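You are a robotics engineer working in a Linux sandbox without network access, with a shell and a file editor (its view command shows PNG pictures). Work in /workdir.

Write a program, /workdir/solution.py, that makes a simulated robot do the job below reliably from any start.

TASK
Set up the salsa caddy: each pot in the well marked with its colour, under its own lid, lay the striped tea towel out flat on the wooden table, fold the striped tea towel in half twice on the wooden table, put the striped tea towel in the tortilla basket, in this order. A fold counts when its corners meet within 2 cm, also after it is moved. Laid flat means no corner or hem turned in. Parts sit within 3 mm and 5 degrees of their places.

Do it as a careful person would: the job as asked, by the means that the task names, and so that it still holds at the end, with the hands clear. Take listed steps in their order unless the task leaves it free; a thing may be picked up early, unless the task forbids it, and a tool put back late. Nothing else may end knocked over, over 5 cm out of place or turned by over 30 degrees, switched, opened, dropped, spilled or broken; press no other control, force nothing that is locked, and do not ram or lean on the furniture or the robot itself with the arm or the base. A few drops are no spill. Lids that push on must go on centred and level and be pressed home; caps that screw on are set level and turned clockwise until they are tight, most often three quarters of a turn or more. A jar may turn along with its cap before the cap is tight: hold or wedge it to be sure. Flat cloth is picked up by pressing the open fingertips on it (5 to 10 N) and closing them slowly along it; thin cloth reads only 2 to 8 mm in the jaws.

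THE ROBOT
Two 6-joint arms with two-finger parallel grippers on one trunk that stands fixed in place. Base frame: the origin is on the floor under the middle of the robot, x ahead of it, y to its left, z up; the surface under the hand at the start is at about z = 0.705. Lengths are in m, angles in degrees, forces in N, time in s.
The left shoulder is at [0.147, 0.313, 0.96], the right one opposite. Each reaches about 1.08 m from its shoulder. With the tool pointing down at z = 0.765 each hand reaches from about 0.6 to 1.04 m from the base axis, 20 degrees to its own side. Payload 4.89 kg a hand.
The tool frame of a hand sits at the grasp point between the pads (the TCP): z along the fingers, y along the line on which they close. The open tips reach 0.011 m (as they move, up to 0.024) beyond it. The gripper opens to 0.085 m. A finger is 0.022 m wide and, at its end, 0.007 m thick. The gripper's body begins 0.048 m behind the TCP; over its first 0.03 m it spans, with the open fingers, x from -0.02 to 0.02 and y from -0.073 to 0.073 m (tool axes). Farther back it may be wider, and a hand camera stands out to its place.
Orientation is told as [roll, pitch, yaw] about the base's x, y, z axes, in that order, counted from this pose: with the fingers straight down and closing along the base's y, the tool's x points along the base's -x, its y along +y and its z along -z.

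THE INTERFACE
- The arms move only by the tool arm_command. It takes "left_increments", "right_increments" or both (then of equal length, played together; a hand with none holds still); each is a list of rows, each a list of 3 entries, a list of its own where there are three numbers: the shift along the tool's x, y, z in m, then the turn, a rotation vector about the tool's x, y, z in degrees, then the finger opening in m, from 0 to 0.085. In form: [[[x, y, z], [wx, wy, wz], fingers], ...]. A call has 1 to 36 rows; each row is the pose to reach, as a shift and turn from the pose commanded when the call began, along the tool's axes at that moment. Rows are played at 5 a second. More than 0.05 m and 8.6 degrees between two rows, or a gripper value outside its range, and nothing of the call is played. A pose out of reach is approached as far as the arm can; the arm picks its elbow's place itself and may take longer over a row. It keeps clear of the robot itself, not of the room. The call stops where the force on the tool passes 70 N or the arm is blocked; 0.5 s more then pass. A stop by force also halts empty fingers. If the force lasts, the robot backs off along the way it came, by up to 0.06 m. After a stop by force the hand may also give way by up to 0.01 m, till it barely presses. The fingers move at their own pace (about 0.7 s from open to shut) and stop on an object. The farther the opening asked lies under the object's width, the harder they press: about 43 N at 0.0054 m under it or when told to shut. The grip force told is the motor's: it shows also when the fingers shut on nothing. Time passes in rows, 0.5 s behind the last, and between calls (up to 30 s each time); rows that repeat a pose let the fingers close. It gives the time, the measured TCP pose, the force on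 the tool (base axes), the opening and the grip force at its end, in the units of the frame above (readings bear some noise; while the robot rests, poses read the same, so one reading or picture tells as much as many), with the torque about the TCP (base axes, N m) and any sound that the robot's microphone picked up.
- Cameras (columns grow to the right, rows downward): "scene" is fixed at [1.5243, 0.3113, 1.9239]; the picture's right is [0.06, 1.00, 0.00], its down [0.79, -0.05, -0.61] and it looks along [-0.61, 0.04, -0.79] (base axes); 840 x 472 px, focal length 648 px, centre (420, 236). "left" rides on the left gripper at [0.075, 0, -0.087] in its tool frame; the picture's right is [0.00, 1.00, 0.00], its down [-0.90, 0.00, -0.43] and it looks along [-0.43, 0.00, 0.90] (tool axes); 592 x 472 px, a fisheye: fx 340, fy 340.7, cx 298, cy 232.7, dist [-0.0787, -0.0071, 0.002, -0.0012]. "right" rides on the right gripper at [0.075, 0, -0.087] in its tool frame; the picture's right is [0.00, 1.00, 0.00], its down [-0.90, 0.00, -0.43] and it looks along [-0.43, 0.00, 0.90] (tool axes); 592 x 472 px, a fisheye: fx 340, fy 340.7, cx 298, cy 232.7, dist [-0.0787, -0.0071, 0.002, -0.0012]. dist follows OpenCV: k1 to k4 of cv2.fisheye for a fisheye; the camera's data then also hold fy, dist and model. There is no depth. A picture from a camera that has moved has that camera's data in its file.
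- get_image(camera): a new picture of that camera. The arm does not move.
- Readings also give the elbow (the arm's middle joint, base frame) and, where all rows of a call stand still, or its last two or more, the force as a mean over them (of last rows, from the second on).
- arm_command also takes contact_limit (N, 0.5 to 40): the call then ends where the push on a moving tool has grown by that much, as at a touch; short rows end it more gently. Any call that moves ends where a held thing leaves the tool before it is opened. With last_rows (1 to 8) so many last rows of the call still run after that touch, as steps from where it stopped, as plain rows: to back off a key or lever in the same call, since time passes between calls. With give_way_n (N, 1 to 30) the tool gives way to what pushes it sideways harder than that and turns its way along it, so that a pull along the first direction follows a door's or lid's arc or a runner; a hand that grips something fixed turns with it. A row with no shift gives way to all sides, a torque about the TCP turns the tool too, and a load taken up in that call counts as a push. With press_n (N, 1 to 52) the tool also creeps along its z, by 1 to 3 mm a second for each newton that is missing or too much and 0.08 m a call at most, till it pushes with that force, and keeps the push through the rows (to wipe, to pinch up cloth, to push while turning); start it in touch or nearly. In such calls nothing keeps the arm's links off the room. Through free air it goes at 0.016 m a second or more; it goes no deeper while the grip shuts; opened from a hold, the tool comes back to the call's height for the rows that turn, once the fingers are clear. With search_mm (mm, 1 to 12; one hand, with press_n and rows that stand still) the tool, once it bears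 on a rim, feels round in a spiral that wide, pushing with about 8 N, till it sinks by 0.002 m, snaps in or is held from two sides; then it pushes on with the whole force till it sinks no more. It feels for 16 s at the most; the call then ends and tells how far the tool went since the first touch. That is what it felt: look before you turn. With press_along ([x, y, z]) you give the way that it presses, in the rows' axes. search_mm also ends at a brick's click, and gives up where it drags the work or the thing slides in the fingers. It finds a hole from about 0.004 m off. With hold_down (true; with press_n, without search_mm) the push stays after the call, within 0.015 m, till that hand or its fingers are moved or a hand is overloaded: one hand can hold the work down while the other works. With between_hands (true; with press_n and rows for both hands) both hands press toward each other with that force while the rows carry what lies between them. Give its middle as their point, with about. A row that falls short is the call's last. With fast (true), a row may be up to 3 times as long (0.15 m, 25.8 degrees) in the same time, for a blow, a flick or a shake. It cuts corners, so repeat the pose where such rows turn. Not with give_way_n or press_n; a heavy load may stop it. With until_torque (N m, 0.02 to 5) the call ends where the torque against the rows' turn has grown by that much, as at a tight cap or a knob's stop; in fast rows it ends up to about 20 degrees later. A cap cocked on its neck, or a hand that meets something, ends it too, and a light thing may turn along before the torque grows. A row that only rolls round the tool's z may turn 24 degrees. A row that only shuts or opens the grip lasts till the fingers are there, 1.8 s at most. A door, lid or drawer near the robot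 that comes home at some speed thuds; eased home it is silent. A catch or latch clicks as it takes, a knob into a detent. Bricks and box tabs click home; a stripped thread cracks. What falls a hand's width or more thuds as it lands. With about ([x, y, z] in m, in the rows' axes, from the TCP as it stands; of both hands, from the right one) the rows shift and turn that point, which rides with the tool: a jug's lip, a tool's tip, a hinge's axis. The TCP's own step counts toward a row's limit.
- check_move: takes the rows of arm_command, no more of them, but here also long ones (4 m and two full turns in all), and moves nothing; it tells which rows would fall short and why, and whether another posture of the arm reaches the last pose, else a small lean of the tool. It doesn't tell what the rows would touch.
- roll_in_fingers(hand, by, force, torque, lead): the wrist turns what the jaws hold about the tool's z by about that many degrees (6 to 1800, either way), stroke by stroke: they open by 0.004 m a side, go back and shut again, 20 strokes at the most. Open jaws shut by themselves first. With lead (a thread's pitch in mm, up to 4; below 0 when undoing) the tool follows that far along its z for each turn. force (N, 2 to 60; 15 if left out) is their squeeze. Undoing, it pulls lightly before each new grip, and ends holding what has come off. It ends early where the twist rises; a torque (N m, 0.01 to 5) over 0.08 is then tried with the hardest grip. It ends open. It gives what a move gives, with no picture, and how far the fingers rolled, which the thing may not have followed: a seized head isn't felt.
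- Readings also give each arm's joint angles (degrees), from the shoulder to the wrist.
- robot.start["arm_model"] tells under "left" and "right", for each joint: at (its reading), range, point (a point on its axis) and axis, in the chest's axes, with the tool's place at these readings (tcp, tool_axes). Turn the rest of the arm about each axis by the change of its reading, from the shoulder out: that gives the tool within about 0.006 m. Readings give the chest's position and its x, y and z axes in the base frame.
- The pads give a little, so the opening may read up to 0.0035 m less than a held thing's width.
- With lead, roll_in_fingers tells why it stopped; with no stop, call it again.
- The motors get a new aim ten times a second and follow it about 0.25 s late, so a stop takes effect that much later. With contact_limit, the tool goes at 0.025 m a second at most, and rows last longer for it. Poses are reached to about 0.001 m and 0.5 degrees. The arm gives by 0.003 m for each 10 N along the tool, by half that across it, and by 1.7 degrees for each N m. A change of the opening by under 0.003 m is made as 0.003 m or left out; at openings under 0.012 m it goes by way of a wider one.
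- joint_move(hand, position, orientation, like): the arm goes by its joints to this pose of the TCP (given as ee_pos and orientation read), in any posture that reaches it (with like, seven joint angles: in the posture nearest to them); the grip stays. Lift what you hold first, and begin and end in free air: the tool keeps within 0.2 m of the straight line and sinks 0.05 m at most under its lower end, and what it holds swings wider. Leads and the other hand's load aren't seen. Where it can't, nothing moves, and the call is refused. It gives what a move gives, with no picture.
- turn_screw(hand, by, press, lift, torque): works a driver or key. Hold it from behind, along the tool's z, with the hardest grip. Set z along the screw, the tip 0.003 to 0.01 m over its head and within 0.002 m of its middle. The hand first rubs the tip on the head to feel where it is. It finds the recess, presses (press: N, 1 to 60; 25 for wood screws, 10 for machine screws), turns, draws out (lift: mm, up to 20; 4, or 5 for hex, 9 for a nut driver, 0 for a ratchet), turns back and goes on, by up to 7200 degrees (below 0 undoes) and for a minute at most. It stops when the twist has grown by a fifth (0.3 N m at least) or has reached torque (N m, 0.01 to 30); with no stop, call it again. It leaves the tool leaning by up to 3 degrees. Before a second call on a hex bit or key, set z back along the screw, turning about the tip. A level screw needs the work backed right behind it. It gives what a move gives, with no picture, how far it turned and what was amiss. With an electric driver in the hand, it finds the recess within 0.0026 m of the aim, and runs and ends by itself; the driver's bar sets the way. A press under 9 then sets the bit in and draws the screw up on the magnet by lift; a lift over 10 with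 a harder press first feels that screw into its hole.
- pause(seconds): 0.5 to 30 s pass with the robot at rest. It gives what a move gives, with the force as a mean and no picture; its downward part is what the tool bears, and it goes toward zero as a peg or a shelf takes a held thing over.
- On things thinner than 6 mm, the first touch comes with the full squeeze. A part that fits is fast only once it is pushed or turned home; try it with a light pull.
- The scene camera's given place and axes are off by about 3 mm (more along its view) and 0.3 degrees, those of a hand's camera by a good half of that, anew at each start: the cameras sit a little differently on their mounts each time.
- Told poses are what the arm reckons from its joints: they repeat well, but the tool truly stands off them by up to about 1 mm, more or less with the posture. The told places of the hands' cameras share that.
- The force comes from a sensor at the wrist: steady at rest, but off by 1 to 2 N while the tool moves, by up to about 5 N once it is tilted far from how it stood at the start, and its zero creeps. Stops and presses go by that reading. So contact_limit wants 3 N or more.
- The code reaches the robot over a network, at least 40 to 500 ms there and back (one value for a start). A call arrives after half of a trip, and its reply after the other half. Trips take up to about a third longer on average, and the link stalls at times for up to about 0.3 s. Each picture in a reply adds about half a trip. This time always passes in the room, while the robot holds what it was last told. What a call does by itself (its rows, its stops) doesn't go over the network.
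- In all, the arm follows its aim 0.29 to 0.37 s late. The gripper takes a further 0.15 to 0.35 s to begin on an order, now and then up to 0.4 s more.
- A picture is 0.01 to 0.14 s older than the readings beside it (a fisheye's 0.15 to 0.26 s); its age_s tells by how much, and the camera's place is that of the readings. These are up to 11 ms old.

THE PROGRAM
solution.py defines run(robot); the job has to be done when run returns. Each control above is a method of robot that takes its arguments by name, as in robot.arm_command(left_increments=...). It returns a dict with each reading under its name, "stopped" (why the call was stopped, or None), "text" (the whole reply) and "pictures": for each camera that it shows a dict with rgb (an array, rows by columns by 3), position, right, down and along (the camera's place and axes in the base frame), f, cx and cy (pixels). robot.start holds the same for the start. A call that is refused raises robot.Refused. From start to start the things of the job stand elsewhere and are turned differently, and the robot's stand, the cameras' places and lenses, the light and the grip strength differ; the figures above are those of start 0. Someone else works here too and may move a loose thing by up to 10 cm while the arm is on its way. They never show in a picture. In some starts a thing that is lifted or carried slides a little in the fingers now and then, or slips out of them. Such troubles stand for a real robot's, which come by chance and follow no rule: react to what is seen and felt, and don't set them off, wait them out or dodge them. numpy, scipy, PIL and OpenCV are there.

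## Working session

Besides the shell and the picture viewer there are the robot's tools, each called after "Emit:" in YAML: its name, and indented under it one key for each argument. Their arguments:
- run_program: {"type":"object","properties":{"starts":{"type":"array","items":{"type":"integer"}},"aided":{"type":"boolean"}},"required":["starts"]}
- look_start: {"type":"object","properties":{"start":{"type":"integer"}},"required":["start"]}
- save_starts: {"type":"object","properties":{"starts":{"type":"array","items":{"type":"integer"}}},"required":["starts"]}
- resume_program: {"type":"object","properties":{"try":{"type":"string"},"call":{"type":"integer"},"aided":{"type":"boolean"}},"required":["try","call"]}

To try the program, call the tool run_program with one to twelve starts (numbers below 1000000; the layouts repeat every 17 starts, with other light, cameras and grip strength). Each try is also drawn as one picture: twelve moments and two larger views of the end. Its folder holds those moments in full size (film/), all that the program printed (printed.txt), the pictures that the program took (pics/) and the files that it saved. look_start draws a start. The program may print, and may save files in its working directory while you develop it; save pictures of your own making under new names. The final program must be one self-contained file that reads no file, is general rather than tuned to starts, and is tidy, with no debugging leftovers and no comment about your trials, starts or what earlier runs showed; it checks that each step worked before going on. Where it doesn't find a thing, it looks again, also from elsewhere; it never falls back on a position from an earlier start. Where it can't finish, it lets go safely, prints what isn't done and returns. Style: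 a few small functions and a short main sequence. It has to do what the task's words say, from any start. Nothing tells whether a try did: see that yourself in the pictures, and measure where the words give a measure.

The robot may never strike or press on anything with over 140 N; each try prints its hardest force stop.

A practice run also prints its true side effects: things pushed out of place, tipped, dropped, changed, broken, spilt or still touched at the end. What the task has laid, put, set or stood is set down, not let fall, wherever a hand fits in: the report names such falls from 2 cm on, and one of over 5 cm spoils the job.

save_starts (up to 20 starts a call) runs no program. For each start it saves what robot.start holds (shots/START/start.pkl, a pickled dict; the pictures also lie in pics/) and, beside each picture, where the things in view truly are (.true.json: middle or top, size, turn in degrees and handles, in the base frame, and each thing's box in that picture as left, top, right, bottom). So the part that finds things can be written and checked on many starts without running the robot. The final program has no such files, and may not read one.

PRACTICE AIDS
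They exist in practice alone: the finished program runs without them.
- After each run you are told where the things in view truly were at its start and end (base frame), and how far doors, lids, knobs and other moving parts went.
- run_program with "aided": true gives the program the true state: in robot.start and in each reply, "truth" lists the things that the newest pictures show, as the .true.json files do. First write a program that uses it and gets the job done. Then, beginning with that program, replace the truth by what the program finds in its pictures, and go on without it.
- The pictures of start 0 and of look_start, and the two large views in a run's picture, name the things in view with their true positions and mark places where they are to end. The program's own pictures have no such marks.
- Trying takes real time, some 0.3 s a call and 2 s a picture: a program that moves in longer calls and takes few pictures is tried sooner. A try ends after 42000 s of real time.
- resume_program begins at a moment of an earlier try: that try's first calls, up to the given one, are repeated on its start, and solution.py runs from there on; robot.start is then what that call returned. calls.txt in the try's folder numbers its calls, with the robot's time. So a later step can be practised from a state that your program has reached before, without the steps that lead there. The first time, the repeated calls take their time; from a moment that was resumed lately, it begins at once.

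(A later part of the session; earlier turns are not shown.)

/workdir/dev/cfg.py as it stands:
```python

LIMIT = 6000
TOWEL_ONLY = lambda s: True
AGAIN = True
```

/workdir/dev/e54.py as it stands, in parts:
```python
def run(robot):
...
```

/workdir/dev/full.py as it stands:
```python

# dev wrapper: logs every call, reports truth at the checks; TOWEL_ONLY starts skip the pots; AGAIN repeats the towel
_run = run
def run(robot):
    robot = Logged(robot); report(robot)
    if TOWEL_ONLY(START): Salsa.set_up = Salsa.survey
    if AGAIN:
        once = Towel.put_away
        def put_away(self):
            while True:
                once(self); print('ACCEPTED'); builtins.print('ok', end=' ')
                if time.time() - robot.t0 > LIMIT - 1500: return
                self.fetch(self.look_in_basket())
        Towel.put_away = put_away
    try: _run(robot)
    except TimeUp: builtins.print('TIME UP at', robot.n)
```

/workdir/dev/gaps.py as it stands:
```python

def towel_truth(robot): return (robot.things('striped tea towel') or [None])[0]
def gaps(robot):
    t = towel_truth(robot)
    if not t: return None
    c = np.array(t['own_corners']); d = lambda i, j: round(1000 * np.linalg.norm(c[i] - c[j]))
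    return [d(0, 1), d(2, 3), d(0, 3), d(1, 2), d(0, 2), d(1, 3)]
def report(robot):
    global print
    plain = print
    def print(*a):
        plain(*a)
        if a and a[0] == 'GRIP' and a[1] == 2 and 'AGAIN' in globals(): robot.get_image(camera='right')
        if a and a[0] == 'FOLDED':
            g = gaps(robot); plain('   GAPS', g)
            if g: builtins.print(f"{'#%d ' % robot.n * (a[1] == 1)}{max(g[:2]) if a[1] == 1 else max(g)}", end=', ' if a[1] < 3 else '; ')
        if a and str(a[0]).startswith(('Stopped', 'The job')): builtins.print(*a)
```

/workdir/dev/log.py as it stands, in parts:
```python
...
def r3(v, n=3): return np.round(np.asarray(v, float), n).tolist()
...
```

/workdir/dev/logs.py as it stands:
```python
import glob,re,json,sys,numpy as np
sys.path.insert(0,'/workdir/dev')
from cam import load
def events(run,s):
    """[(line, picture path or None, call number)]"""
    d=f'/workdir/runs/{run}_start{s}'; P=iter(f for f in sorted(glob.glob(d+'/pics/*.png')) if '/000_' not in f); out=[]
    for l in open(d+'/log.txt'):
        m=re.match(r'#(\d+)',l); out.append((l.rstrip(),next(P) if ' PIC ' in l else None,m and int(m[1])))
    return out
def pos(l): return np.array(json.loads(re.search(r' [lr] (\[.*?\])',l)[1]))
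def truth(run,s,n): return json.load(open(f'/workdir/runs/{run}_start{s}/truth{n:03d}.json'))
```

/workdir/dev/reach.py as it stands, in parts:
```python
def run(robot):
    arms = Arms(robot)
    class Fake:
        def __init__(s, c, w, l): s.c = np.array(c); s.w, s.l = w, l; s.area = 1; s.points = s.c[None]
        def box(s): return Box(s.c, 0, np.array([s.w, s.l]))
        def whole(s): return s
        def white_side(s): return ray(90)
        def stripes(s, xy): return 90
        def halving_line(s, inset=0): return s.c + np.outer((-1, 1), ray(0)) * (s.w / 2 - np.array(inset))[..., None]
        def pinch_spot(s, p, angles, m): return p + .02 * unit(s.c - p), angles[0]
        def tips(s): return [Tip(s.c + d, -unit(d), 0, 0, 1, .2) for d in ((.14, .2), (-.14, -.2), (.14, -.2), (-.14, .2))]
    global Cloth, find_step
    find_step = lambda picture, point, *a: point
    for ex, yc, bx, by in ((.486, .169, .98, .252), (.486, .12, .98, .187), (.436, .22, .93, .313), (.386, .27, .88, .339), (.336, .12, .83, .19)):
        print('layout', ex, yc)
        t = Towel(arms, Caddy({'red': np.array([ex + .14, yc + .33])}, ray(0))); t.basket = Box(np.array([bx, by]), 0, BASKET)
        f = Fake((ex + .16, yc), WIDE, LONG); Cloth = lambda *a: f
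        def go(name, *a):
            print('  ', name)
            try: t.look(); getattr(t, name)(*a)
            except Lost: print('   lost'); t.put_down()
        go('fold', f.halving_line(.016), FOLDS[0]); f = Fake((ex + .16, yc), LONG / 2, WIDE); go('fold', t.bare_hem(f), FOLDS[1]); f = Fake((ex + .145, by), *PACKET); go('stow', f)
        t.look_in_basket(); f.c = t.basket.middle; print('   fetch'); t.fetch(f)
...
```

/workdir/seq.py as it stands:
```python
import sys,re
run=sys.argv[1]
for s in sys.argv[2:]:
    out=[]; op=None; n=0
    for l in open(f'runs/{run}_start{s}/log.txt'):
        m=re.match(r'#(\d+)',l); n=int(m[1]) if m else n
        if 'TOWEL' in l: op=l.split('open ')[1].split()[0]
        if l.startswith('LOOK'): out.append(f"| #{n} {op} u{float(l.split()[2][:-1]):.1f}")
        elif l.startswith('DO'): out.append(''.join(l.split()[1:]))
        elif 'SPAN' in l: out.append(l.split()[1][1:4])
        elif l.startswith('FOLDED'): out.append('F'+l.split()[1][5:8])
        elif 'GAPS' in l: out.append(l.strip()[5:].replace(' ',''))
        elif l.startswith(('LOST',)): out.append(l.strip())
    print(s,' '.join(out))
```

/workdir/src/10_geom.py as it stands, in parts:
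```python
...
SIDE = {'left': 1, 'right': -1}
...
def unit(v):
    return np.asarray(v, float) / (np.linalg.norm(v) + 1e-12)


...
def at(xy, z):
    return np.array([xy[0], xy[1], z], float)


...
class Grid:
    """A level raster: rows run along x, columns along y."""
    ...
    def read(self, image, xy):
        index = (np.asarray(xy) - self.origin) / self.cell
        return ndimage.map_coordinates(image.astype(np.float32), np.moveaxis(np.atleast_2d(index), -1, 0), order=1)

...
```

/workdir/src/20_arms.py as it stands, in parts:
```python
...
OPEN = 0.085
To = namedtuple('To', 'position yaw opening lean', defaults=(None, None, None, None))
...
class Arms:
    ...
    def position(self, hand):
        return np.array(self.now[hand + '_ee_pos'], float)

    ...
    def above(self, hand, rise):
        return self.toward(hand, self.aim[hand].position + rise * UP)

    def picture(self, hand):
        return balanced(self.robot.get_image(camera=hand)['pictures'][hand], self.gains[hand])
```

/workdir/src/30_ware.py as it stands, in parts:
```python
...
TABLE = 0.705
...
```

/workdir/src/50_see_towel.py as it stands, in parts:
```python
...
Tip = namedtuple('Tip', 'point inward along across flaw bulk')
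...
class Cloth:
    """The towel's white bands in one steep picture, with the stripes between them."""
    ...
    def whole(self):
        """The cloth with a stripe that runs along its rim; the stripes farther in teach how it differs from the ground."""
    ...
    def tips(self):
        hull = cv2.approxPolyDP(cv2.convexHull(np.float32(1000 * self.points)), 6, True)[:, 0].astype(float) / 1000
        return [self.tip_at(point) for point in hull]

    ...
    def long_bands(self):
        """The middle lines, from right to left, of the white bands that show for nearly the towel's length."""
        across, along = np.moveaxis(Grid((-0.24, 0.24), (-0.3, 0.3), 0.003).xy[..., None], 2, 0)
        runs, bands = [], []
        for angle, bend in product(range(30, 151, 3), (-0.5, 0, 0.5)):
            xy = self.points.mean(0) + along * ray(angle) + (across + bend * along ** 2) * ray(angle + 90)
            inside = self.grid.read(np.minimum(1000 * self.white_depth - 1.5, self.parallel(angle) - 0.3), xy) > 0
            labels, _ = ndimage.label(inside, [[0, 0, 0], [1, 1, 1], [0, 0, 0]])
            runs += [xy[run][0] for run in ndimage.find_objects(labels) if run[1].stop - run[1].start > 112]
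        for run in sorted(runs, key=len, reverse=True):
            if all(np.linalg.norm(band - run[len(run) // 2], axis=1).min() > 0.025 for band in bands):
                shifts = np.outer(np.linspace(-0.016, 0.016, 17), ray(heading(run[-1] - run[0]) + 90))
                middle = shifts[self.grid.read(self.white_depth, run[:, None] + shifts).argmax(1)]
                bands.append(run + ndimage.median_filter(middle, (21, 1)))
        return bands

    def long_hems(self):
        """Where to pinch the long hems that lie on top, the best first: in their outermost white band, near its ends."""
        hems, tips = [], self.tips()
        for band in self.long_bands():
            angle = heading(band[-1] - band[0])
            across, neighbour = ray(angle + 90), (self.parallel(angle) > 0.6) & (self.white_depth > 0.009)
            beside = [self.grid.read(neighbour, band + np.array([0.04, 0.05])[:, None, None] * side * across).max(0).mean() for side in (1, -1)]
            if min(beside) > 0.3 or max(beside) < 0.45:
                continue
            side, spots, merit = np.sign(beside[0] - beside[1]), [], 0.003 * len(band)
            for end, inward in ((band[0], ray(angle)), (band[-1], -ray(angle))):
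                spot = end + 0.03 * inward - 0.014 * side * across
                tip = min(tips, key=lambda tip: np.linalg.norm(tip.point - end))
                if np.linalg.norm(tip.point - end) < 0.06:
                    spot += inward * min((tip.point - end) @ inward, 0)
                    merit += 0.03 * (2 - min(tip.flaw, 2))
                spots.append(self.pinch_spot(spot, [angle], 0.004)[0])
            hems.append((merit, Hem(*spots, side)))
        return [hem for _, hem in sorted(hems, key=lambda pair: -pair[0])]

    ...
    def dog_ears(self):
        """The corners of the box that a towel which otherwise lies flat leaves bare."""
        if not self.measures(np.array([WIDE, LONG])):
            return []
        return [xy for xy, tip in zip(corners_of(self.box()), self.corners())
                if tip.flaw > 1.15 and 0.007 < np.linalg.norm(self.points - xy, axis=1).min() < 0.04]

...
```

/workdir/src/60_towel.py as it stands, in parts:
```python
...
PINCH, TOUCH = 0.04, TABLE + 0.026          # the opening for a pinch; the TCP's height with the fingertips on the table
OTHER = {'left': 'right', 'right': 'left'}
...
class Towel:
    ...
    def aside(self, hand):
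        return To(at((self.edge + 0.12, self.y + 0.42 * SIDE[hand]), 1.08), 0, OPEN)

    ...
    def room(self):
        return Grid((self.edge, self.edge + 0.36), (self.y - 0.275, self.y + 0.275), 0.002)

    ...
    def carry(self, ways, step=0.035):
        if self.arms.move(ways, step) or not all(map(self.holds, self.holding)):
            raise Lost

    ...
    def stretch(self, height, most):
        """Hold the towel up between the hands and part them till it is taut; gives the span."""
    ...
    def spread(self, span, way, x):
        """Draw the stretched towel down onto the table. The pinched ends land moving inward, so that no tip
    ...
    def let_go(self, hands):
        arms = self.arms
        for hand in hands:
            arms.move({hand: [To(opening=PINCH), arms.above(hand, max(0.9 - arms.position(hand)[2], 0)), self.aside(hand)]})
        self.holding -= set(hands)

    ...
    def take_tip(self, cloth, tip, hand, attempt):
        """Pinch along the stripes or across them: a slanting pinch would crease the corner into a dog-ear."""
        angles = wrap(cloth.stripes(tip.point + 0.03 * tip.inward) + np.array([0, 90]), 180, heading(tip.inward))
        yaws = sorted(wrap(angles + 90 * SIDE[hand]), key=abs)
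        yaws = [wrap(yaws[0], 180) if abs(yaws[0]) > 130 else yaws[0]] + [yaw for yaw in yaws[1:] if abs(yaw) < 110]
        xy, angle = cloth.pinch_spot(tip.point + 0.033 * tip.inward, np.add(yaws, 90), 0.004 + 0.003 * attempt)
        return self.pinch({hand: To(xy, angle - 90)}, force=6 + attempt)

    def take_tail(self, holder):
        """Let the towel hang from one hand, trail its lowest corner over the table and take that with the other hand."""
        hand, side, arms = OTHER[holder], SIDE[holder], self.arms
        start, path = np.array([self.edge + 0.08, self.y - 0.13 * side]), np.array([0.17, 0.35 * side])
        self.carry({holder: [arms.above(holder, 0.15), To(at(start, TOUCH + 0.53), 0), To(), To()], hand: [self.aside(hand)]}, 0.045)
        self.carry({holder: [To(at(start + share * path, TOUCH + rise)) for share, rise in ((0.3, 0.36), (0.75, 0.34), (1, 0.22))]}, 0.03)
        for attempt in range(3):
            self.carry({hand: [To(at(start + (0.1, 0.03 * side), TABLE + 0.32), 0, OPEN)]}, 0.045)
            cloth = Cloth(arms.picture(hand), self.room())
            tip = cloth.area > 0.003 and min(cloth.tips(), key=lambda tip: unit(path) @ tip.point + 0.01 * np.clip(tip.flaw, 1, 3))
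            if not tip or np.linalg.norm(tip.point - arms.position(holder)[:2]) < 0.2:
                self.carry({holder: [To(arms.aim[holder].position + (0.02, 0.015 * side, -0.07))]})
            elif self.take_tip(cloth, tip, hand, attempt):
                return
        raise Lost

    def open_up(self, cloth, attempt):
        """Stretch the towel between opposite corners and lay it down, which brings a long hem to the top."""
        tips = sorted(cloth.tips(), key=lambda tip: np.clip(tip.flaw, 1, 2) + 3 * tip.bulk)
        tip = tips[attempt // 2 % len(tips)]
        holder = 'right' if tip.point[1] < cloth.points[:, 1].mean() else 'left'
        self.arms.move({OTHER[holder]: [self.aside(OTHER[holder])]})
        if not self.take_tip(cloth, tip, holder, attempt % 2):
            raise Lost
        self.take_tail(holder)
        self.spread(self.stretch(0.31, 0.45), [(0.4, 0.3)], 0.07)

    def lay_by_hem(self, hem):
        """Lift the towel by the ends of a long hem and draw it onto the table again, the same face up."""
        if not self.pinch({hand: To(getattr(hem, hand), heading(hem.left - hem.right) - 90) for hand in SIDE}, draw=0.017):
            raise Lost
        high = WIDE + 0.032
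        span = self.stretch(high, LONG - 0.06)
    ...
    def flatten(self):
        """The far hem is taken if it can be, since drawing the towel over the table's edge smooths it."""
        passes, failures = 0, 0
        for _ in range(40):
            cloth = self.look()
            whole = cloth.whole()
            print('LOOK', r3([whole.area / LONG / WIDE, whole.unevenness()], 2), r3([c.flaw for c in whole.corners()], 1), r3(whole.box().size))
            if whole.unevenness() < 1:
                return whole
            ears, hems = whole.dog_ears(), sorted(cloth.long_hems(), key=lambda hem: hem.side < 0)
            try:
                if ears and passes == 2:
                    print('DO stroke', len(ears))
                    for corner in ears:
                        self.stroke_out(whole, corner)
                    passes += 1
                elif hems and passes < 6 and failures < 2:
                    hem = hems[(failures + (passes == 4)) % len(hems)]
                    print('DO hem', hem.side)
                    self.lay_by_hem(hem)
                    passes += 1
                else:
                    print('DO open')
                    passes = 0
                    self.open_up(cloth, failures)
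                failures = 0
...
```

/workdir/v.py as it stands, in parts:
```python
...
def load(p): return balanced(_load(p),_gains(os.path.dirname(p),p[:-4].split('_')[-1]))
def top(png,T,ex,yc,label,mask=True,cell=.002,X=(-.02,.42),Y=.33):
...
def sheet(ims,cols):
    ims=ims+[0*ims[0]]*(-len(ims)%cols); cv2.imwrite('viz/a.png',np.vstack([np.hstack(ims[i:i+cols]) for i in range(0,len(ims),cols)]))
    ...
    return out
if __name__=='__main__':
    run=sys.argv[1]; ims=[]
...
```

View /workdir/viz/a.png

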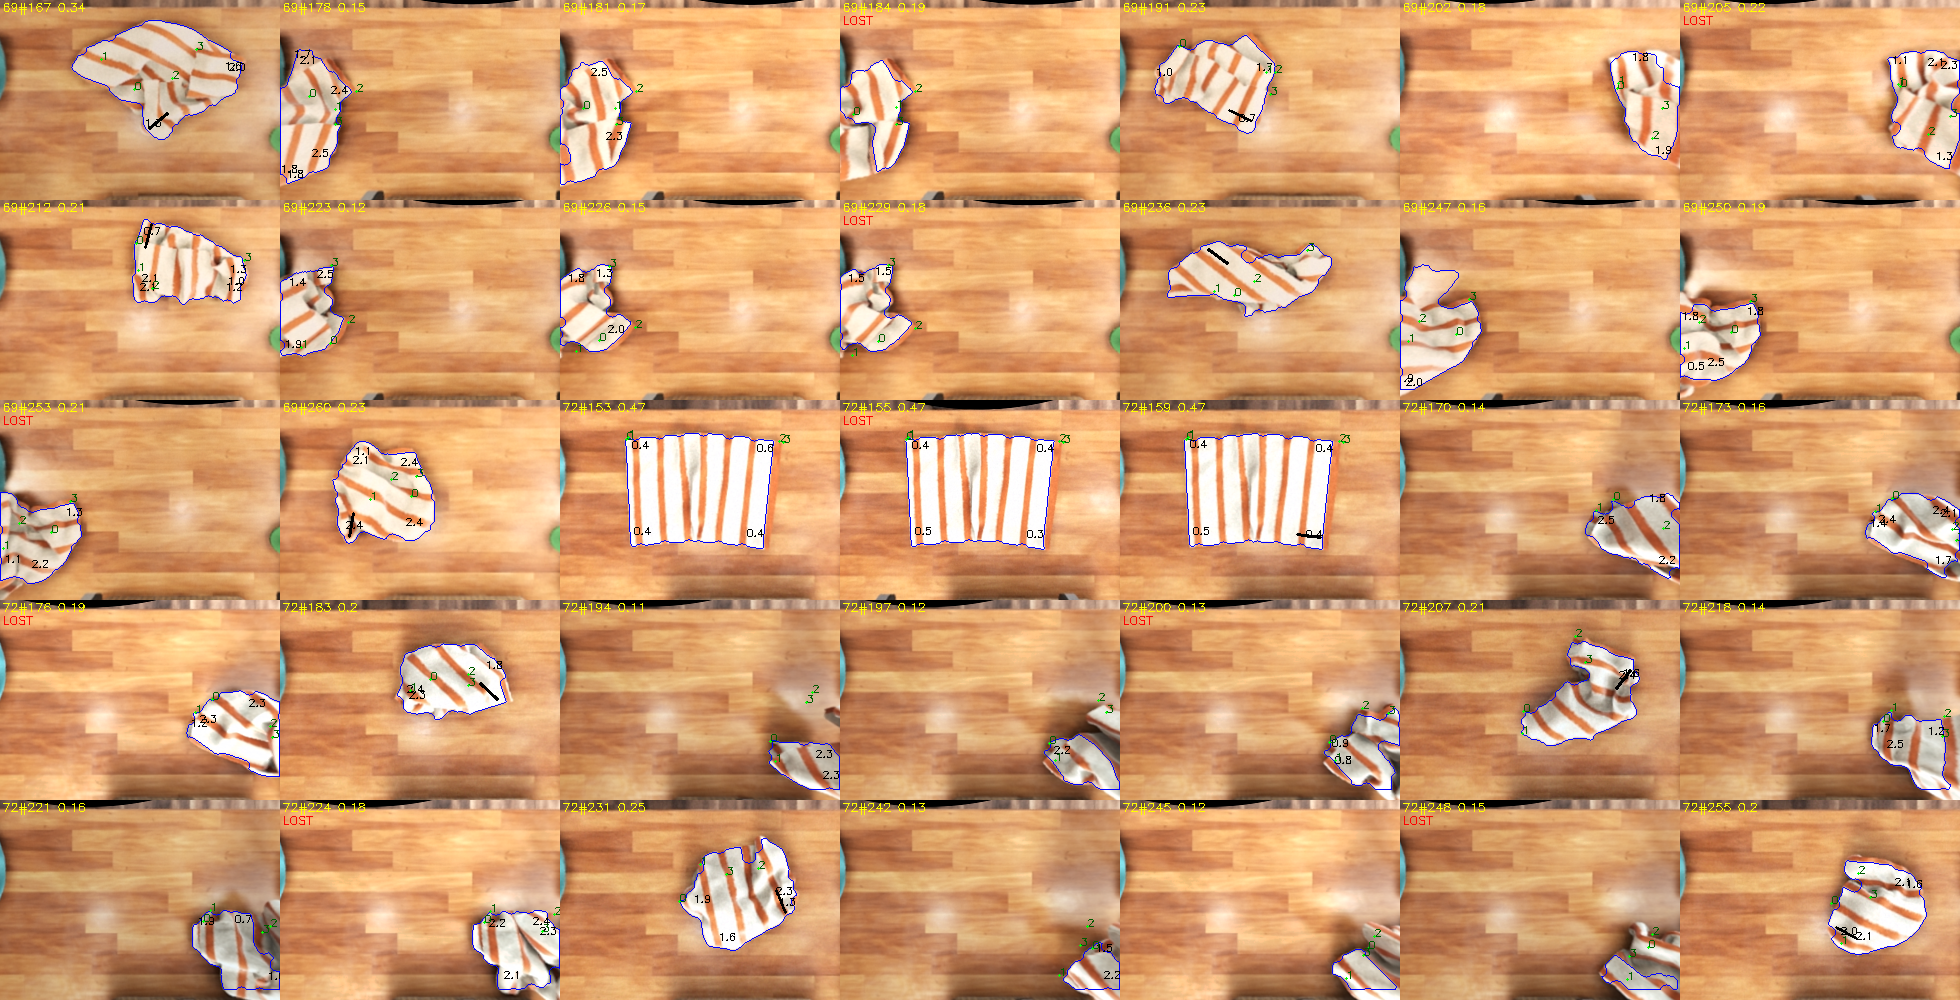

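```bash
cd /workdir; python3 seq.py 049 63 67; python3 v.py 049 72:40:130 66:40:116 63:40:330
```

```text
63 | #19 0.19 u23.0 open .34 | #44 0.47 u15.2 open .34 | #69 0.49 u14.5 open .35 | #94 0.52 u15.6 open .38 | #119 0.5 u14.0 hem1.0 .31 | #133 0.93 u3.3 hem1.0 .31 | #147 0.96 u3.4 stroke2 | #155 0.97 u2.9 hem1.0 .31 | #169 0.95 u3.0 hem1.0 .31 | #183 0.88 u3.2 hem1.0 .29 | #197 0.9 u3.9 open .39 | #222 0.48 u154.4 open .39 | #247 0.5 u14.2 hem1.0 .32 | #261 0.96 u2.2 hem1.0
67 | #11 0.21 u23.0 open LOST | #50 0.25 u21.5 open .38 | #75 0.55 u12.8 hem1.0 .33 | #89 0.76 u9.5 hem1.0 .33 | #103 0.98 u1.7 hem1.0 .33 | #117 0.98 u1.7 hem1.0 .32 | #131 0.97 u2.7 hem-1.0 .34 | #145 0.98 u1.4 hem1.0 .34 LOST | #160 0.29 u20.1 open .40 | #185 0.59 u15.4 hem1.0 .29 | #199 0.96 u2.5 hem1.0 .34 | #213 0.98 u0.7 F [3,7,312,315,314,313] F [125,167,35,14,137,154] LOST FOLD | #247 0.32 u19.6 open .42 | #272 0.49 u14.9 open
```

View /workdir/viz/a.png

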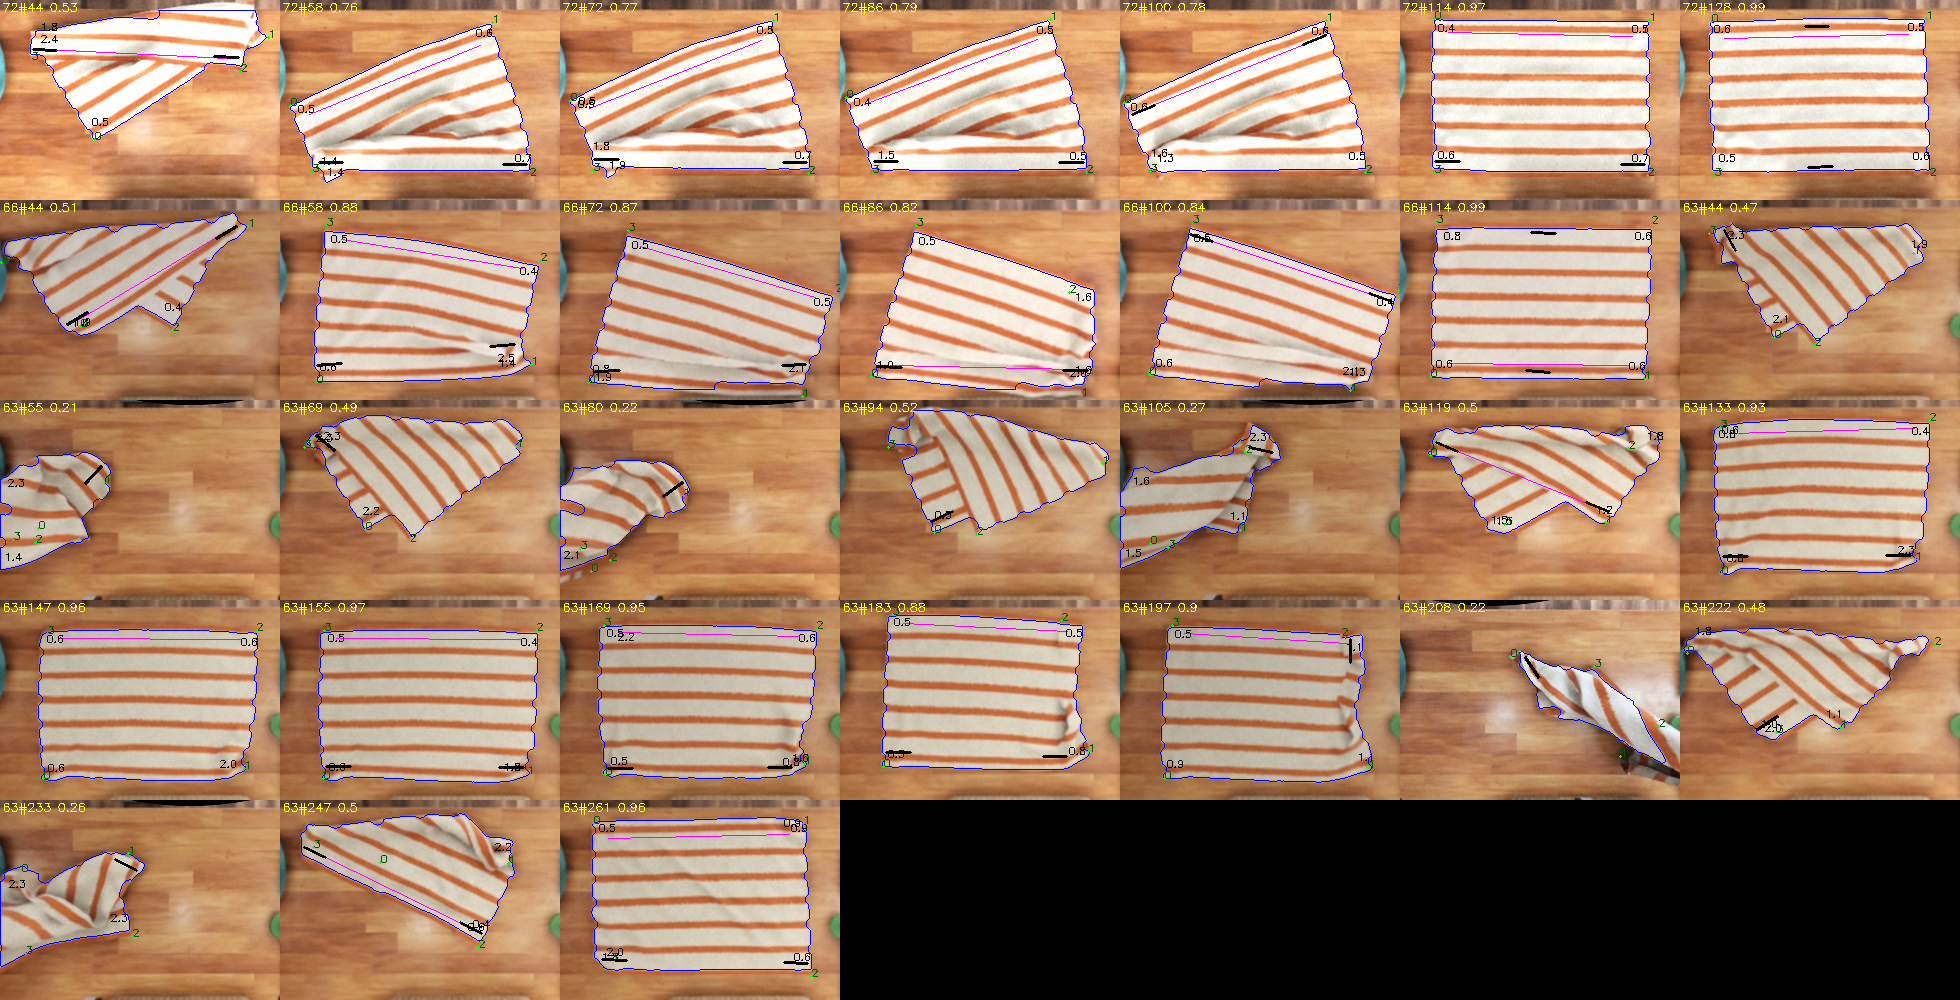

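```bash
cd /workdir; python3 - <<'E'
p='src/50_see_towel.py'; s=open(p).read()
s=s.replace("run[1].stop - run[1].start > 112]","run[1].stop - run[1].start > 100]")
s=s.replace('''        """Where to pinch the long hems that lie on top, the best first: in their outermost white band, near its ends."""''',
'''        """Where to pinch the long hems that lie on top: in their outermost white band, near its ends. Those with
        flat corners come first, and of these the far one, since drawing the towel over the table's edge smooths it."""''')
s=s.replace("side, spots, merit = np.sign(beside[0] - beside[1]), [], 0.003 * len(band)","side, spots = np.sign(beside[0] - beside[1]), []\n            merit = min(0.003 * len(band), 0.41) + 0.008 * side")
s=s.replace("merit += 0.03 * (2 - min(tip.flaw, 2))","merit += 0.08 * (2 - np.clip(tip.flaw, 1, 2))")
open(p,'w').write(s)

p='src/60_towel.py'; s=open(p).read()
i,j=s.index("    def take_tail(self, holder):"),s.index("    def open_up(")
s=s[:i]+'''    def take_tail(self, holder):
        """Let the towel hang from one hand, trail its lowest corner over the table and take that with the other hand.
        Where it hangs short, it is trailed once more and lower."""
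        hand, side, arms = OTHER[holder], SIDE[holder], self.arms
        start, path = np.array([self.edge + 0.08, self.y - 0.13 * side]), np.array([0.17, 0.35 * side])
        for way in (((0.3, 0.36), (0.75, 0.34), (1, 0.22)), ((0.1, 0.22), (0.45, 0.16), (0.8, 0.14), (0.95, 0.08))):
            self.carry({holder: [arms.above(holder, 0.15), To(at(start, TOUCH + 0.53), 0), To(), To()], hand: [self.aside(hand)]}, 0.045)
            self.carry({holder: [To(at(start + share * path, TOUCH + rise)) for share, rise in way]}, 0.03)
            for attempt in range(3):
                self.carry({hand: [To(at(start + (0.1, 0.03 * side), TABLE + 0.32), 0, OPEN)]}, 0.045)
                cloth = Cloth(arms.picture(hand), self.room())
                tip = cloth.area > 0.003 and min(cloth.tips(), key=lambda tip: unit(path) @ tip.point + 0.01 * np.clip(tip.flaw, 1, 3))
                print('   TAIL', tip and r3([np.linalg.norm(tip.point - arms.position(holder)[:2]), tip.flaw], 2))
                if not tip or np.linalg.norm(tip.point - arms.position(holder)[:2]) < 0.2:
                    break
                if self.take_tip(cloth, tip, hand, attempt):
                    return
            self.carry({hand: [self.aside(hand)]}, 0.045)
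        raise Lost

'''+s[j:]
s=s.replace('''        self.take_tail(holder)
        self.spread(self.stretch(0.31, 0.45), [(0.4, 0.3)], 0.07)
''','''        self.take_tail(holder)
        span = self.stretch(0.31, 0.45)
        if span < 0.39:
            self.let_go([holder])
            self.take_tail(OTHER[holder])
            span = self.stretch(0.31, 0.45)
        self.spread(span, [(0.4, 0.3)], 0.07)
''')
s=s.replace('''        """Stretch the towel between opposite corners and lay it down, which brings a long hem to the top."""''','''        """Stretch the towel between opposite corners and lay it down, which brings a long hem to the top.
        A short span shows that the first hand has missed its corner, so that hand takes the new tail."""''')
s=s.replace('''        """The far hem is taken if it can be, since drawing the towel over the table's edge smooths it."""
''','''        """Lay the towel by a long hem till it is flat; open it up where no such hem shows or that does not help."""
''')
s=s.replace("ears, hems = whole.dog_ears(), sorted(cloth.long_hems(), key=lambda hem: hem.side < 0)","ears, hems = whole.dog_ears(), cloth.long_hems()")
s=s.replace("if ears and passes == 2:","if ears and passes in (3, 6):").replace("elif hems and passes < 6 and failures < 2:","elif hems and passes < 8 and failures < 2:").replace("(failures + (passes == 4))","(failures + (passes == 5))")
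open(p,'w').write(s)
E
cat > t36.py <<'E'
import sys; sys.argv=['v']
src=open('v.py').read(); exec(src[:src.index("if __name__")])
ims=[]
for s in range(62,74):
    E=events('049',s); ex,yc=room('049',s)
    for i,(l,p,n) in enumerate(E):
        if p and any(e[0].startswith('LOOK') for e in E[i+1:i+3]):
            nxt=[e[0] for e in E[i+1:i+5] if e[0].startswith('DO')]
            c=Cloth(load(p),Grid((ex,ex+.36),(yc-.28,yc+.28),.002)); h=c.long_hems()
            if nxt and h and (nxt[0].startswith('DO open') or float(nxt[0].split()[-1])!=h[0].side) and 'stroke' not in nxt[0]:
                ims.append(top(p,truth('049',s,n),ex,yc,f'{s}#{n} {nxt[0][3:]}',X=(-.02,.38),Y=.28))
sheet(ims[:35],7); print_(len(ims))
E
python3 t36.py
```

```text
20
```

View /workdir/viz/a.png

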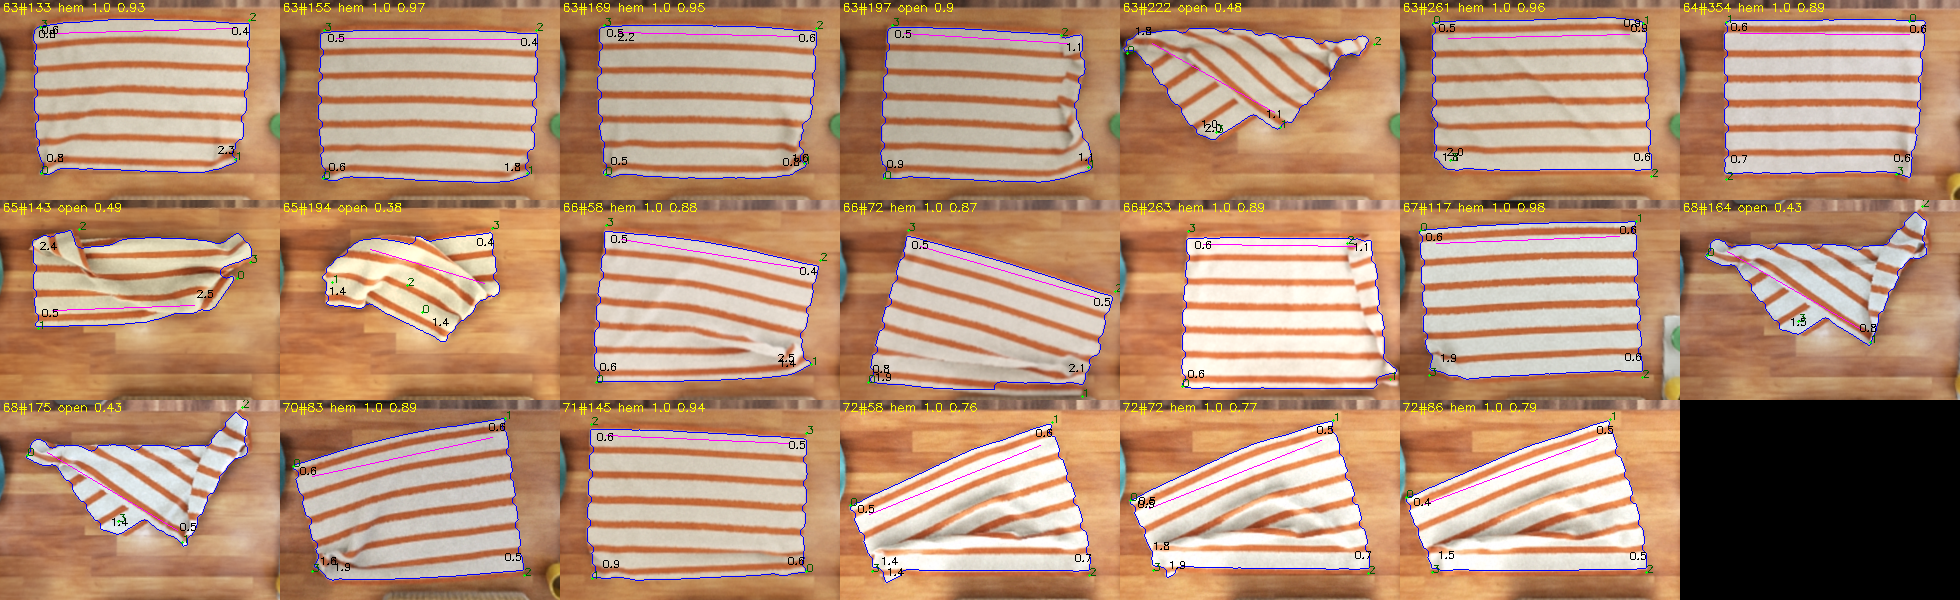

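```bash
cd /workdir; python3 - <<'E'
p='/workdir/dev/reach.py'; s=open(p).read()
s=s.replace("        go('fold', f.halving_line(.016)","        Tip.__new__.__defaults__ = (); f.pinch_spot = lambda p, angles, m: (p + .02 * unit(f.c - p), angles[0]); go('open_up', f, 0)\n        go('fold', f.halving_line(.016)")
open(p,'w').write(s)
E
python3 build.py dev/reach.py && python3 mock.py 0 | grep -v -E "GRIP|TOP|BOTTOM|TAIL|SPAN" | tail -40; python3 build.py dev/log.py dev/cfg.py dev/gaps.py dev/full.py
```

```text
layout 0.486 0.169
   open_up
   fold
   fold
   stow
   fetch
layout 0.486 0.12
   open_up
   fold
   fold
   stow
   fetch
layout 0.436 0.22
   open_up
   fold
   fold
   stow
   fetch
layout 0.386 0.27
   open_up
   fold
   fold
   stow
   fetch
layout 0.336 0.12
   open_up
   fold
   fold
   stow
   fetch
ok, t 732
```

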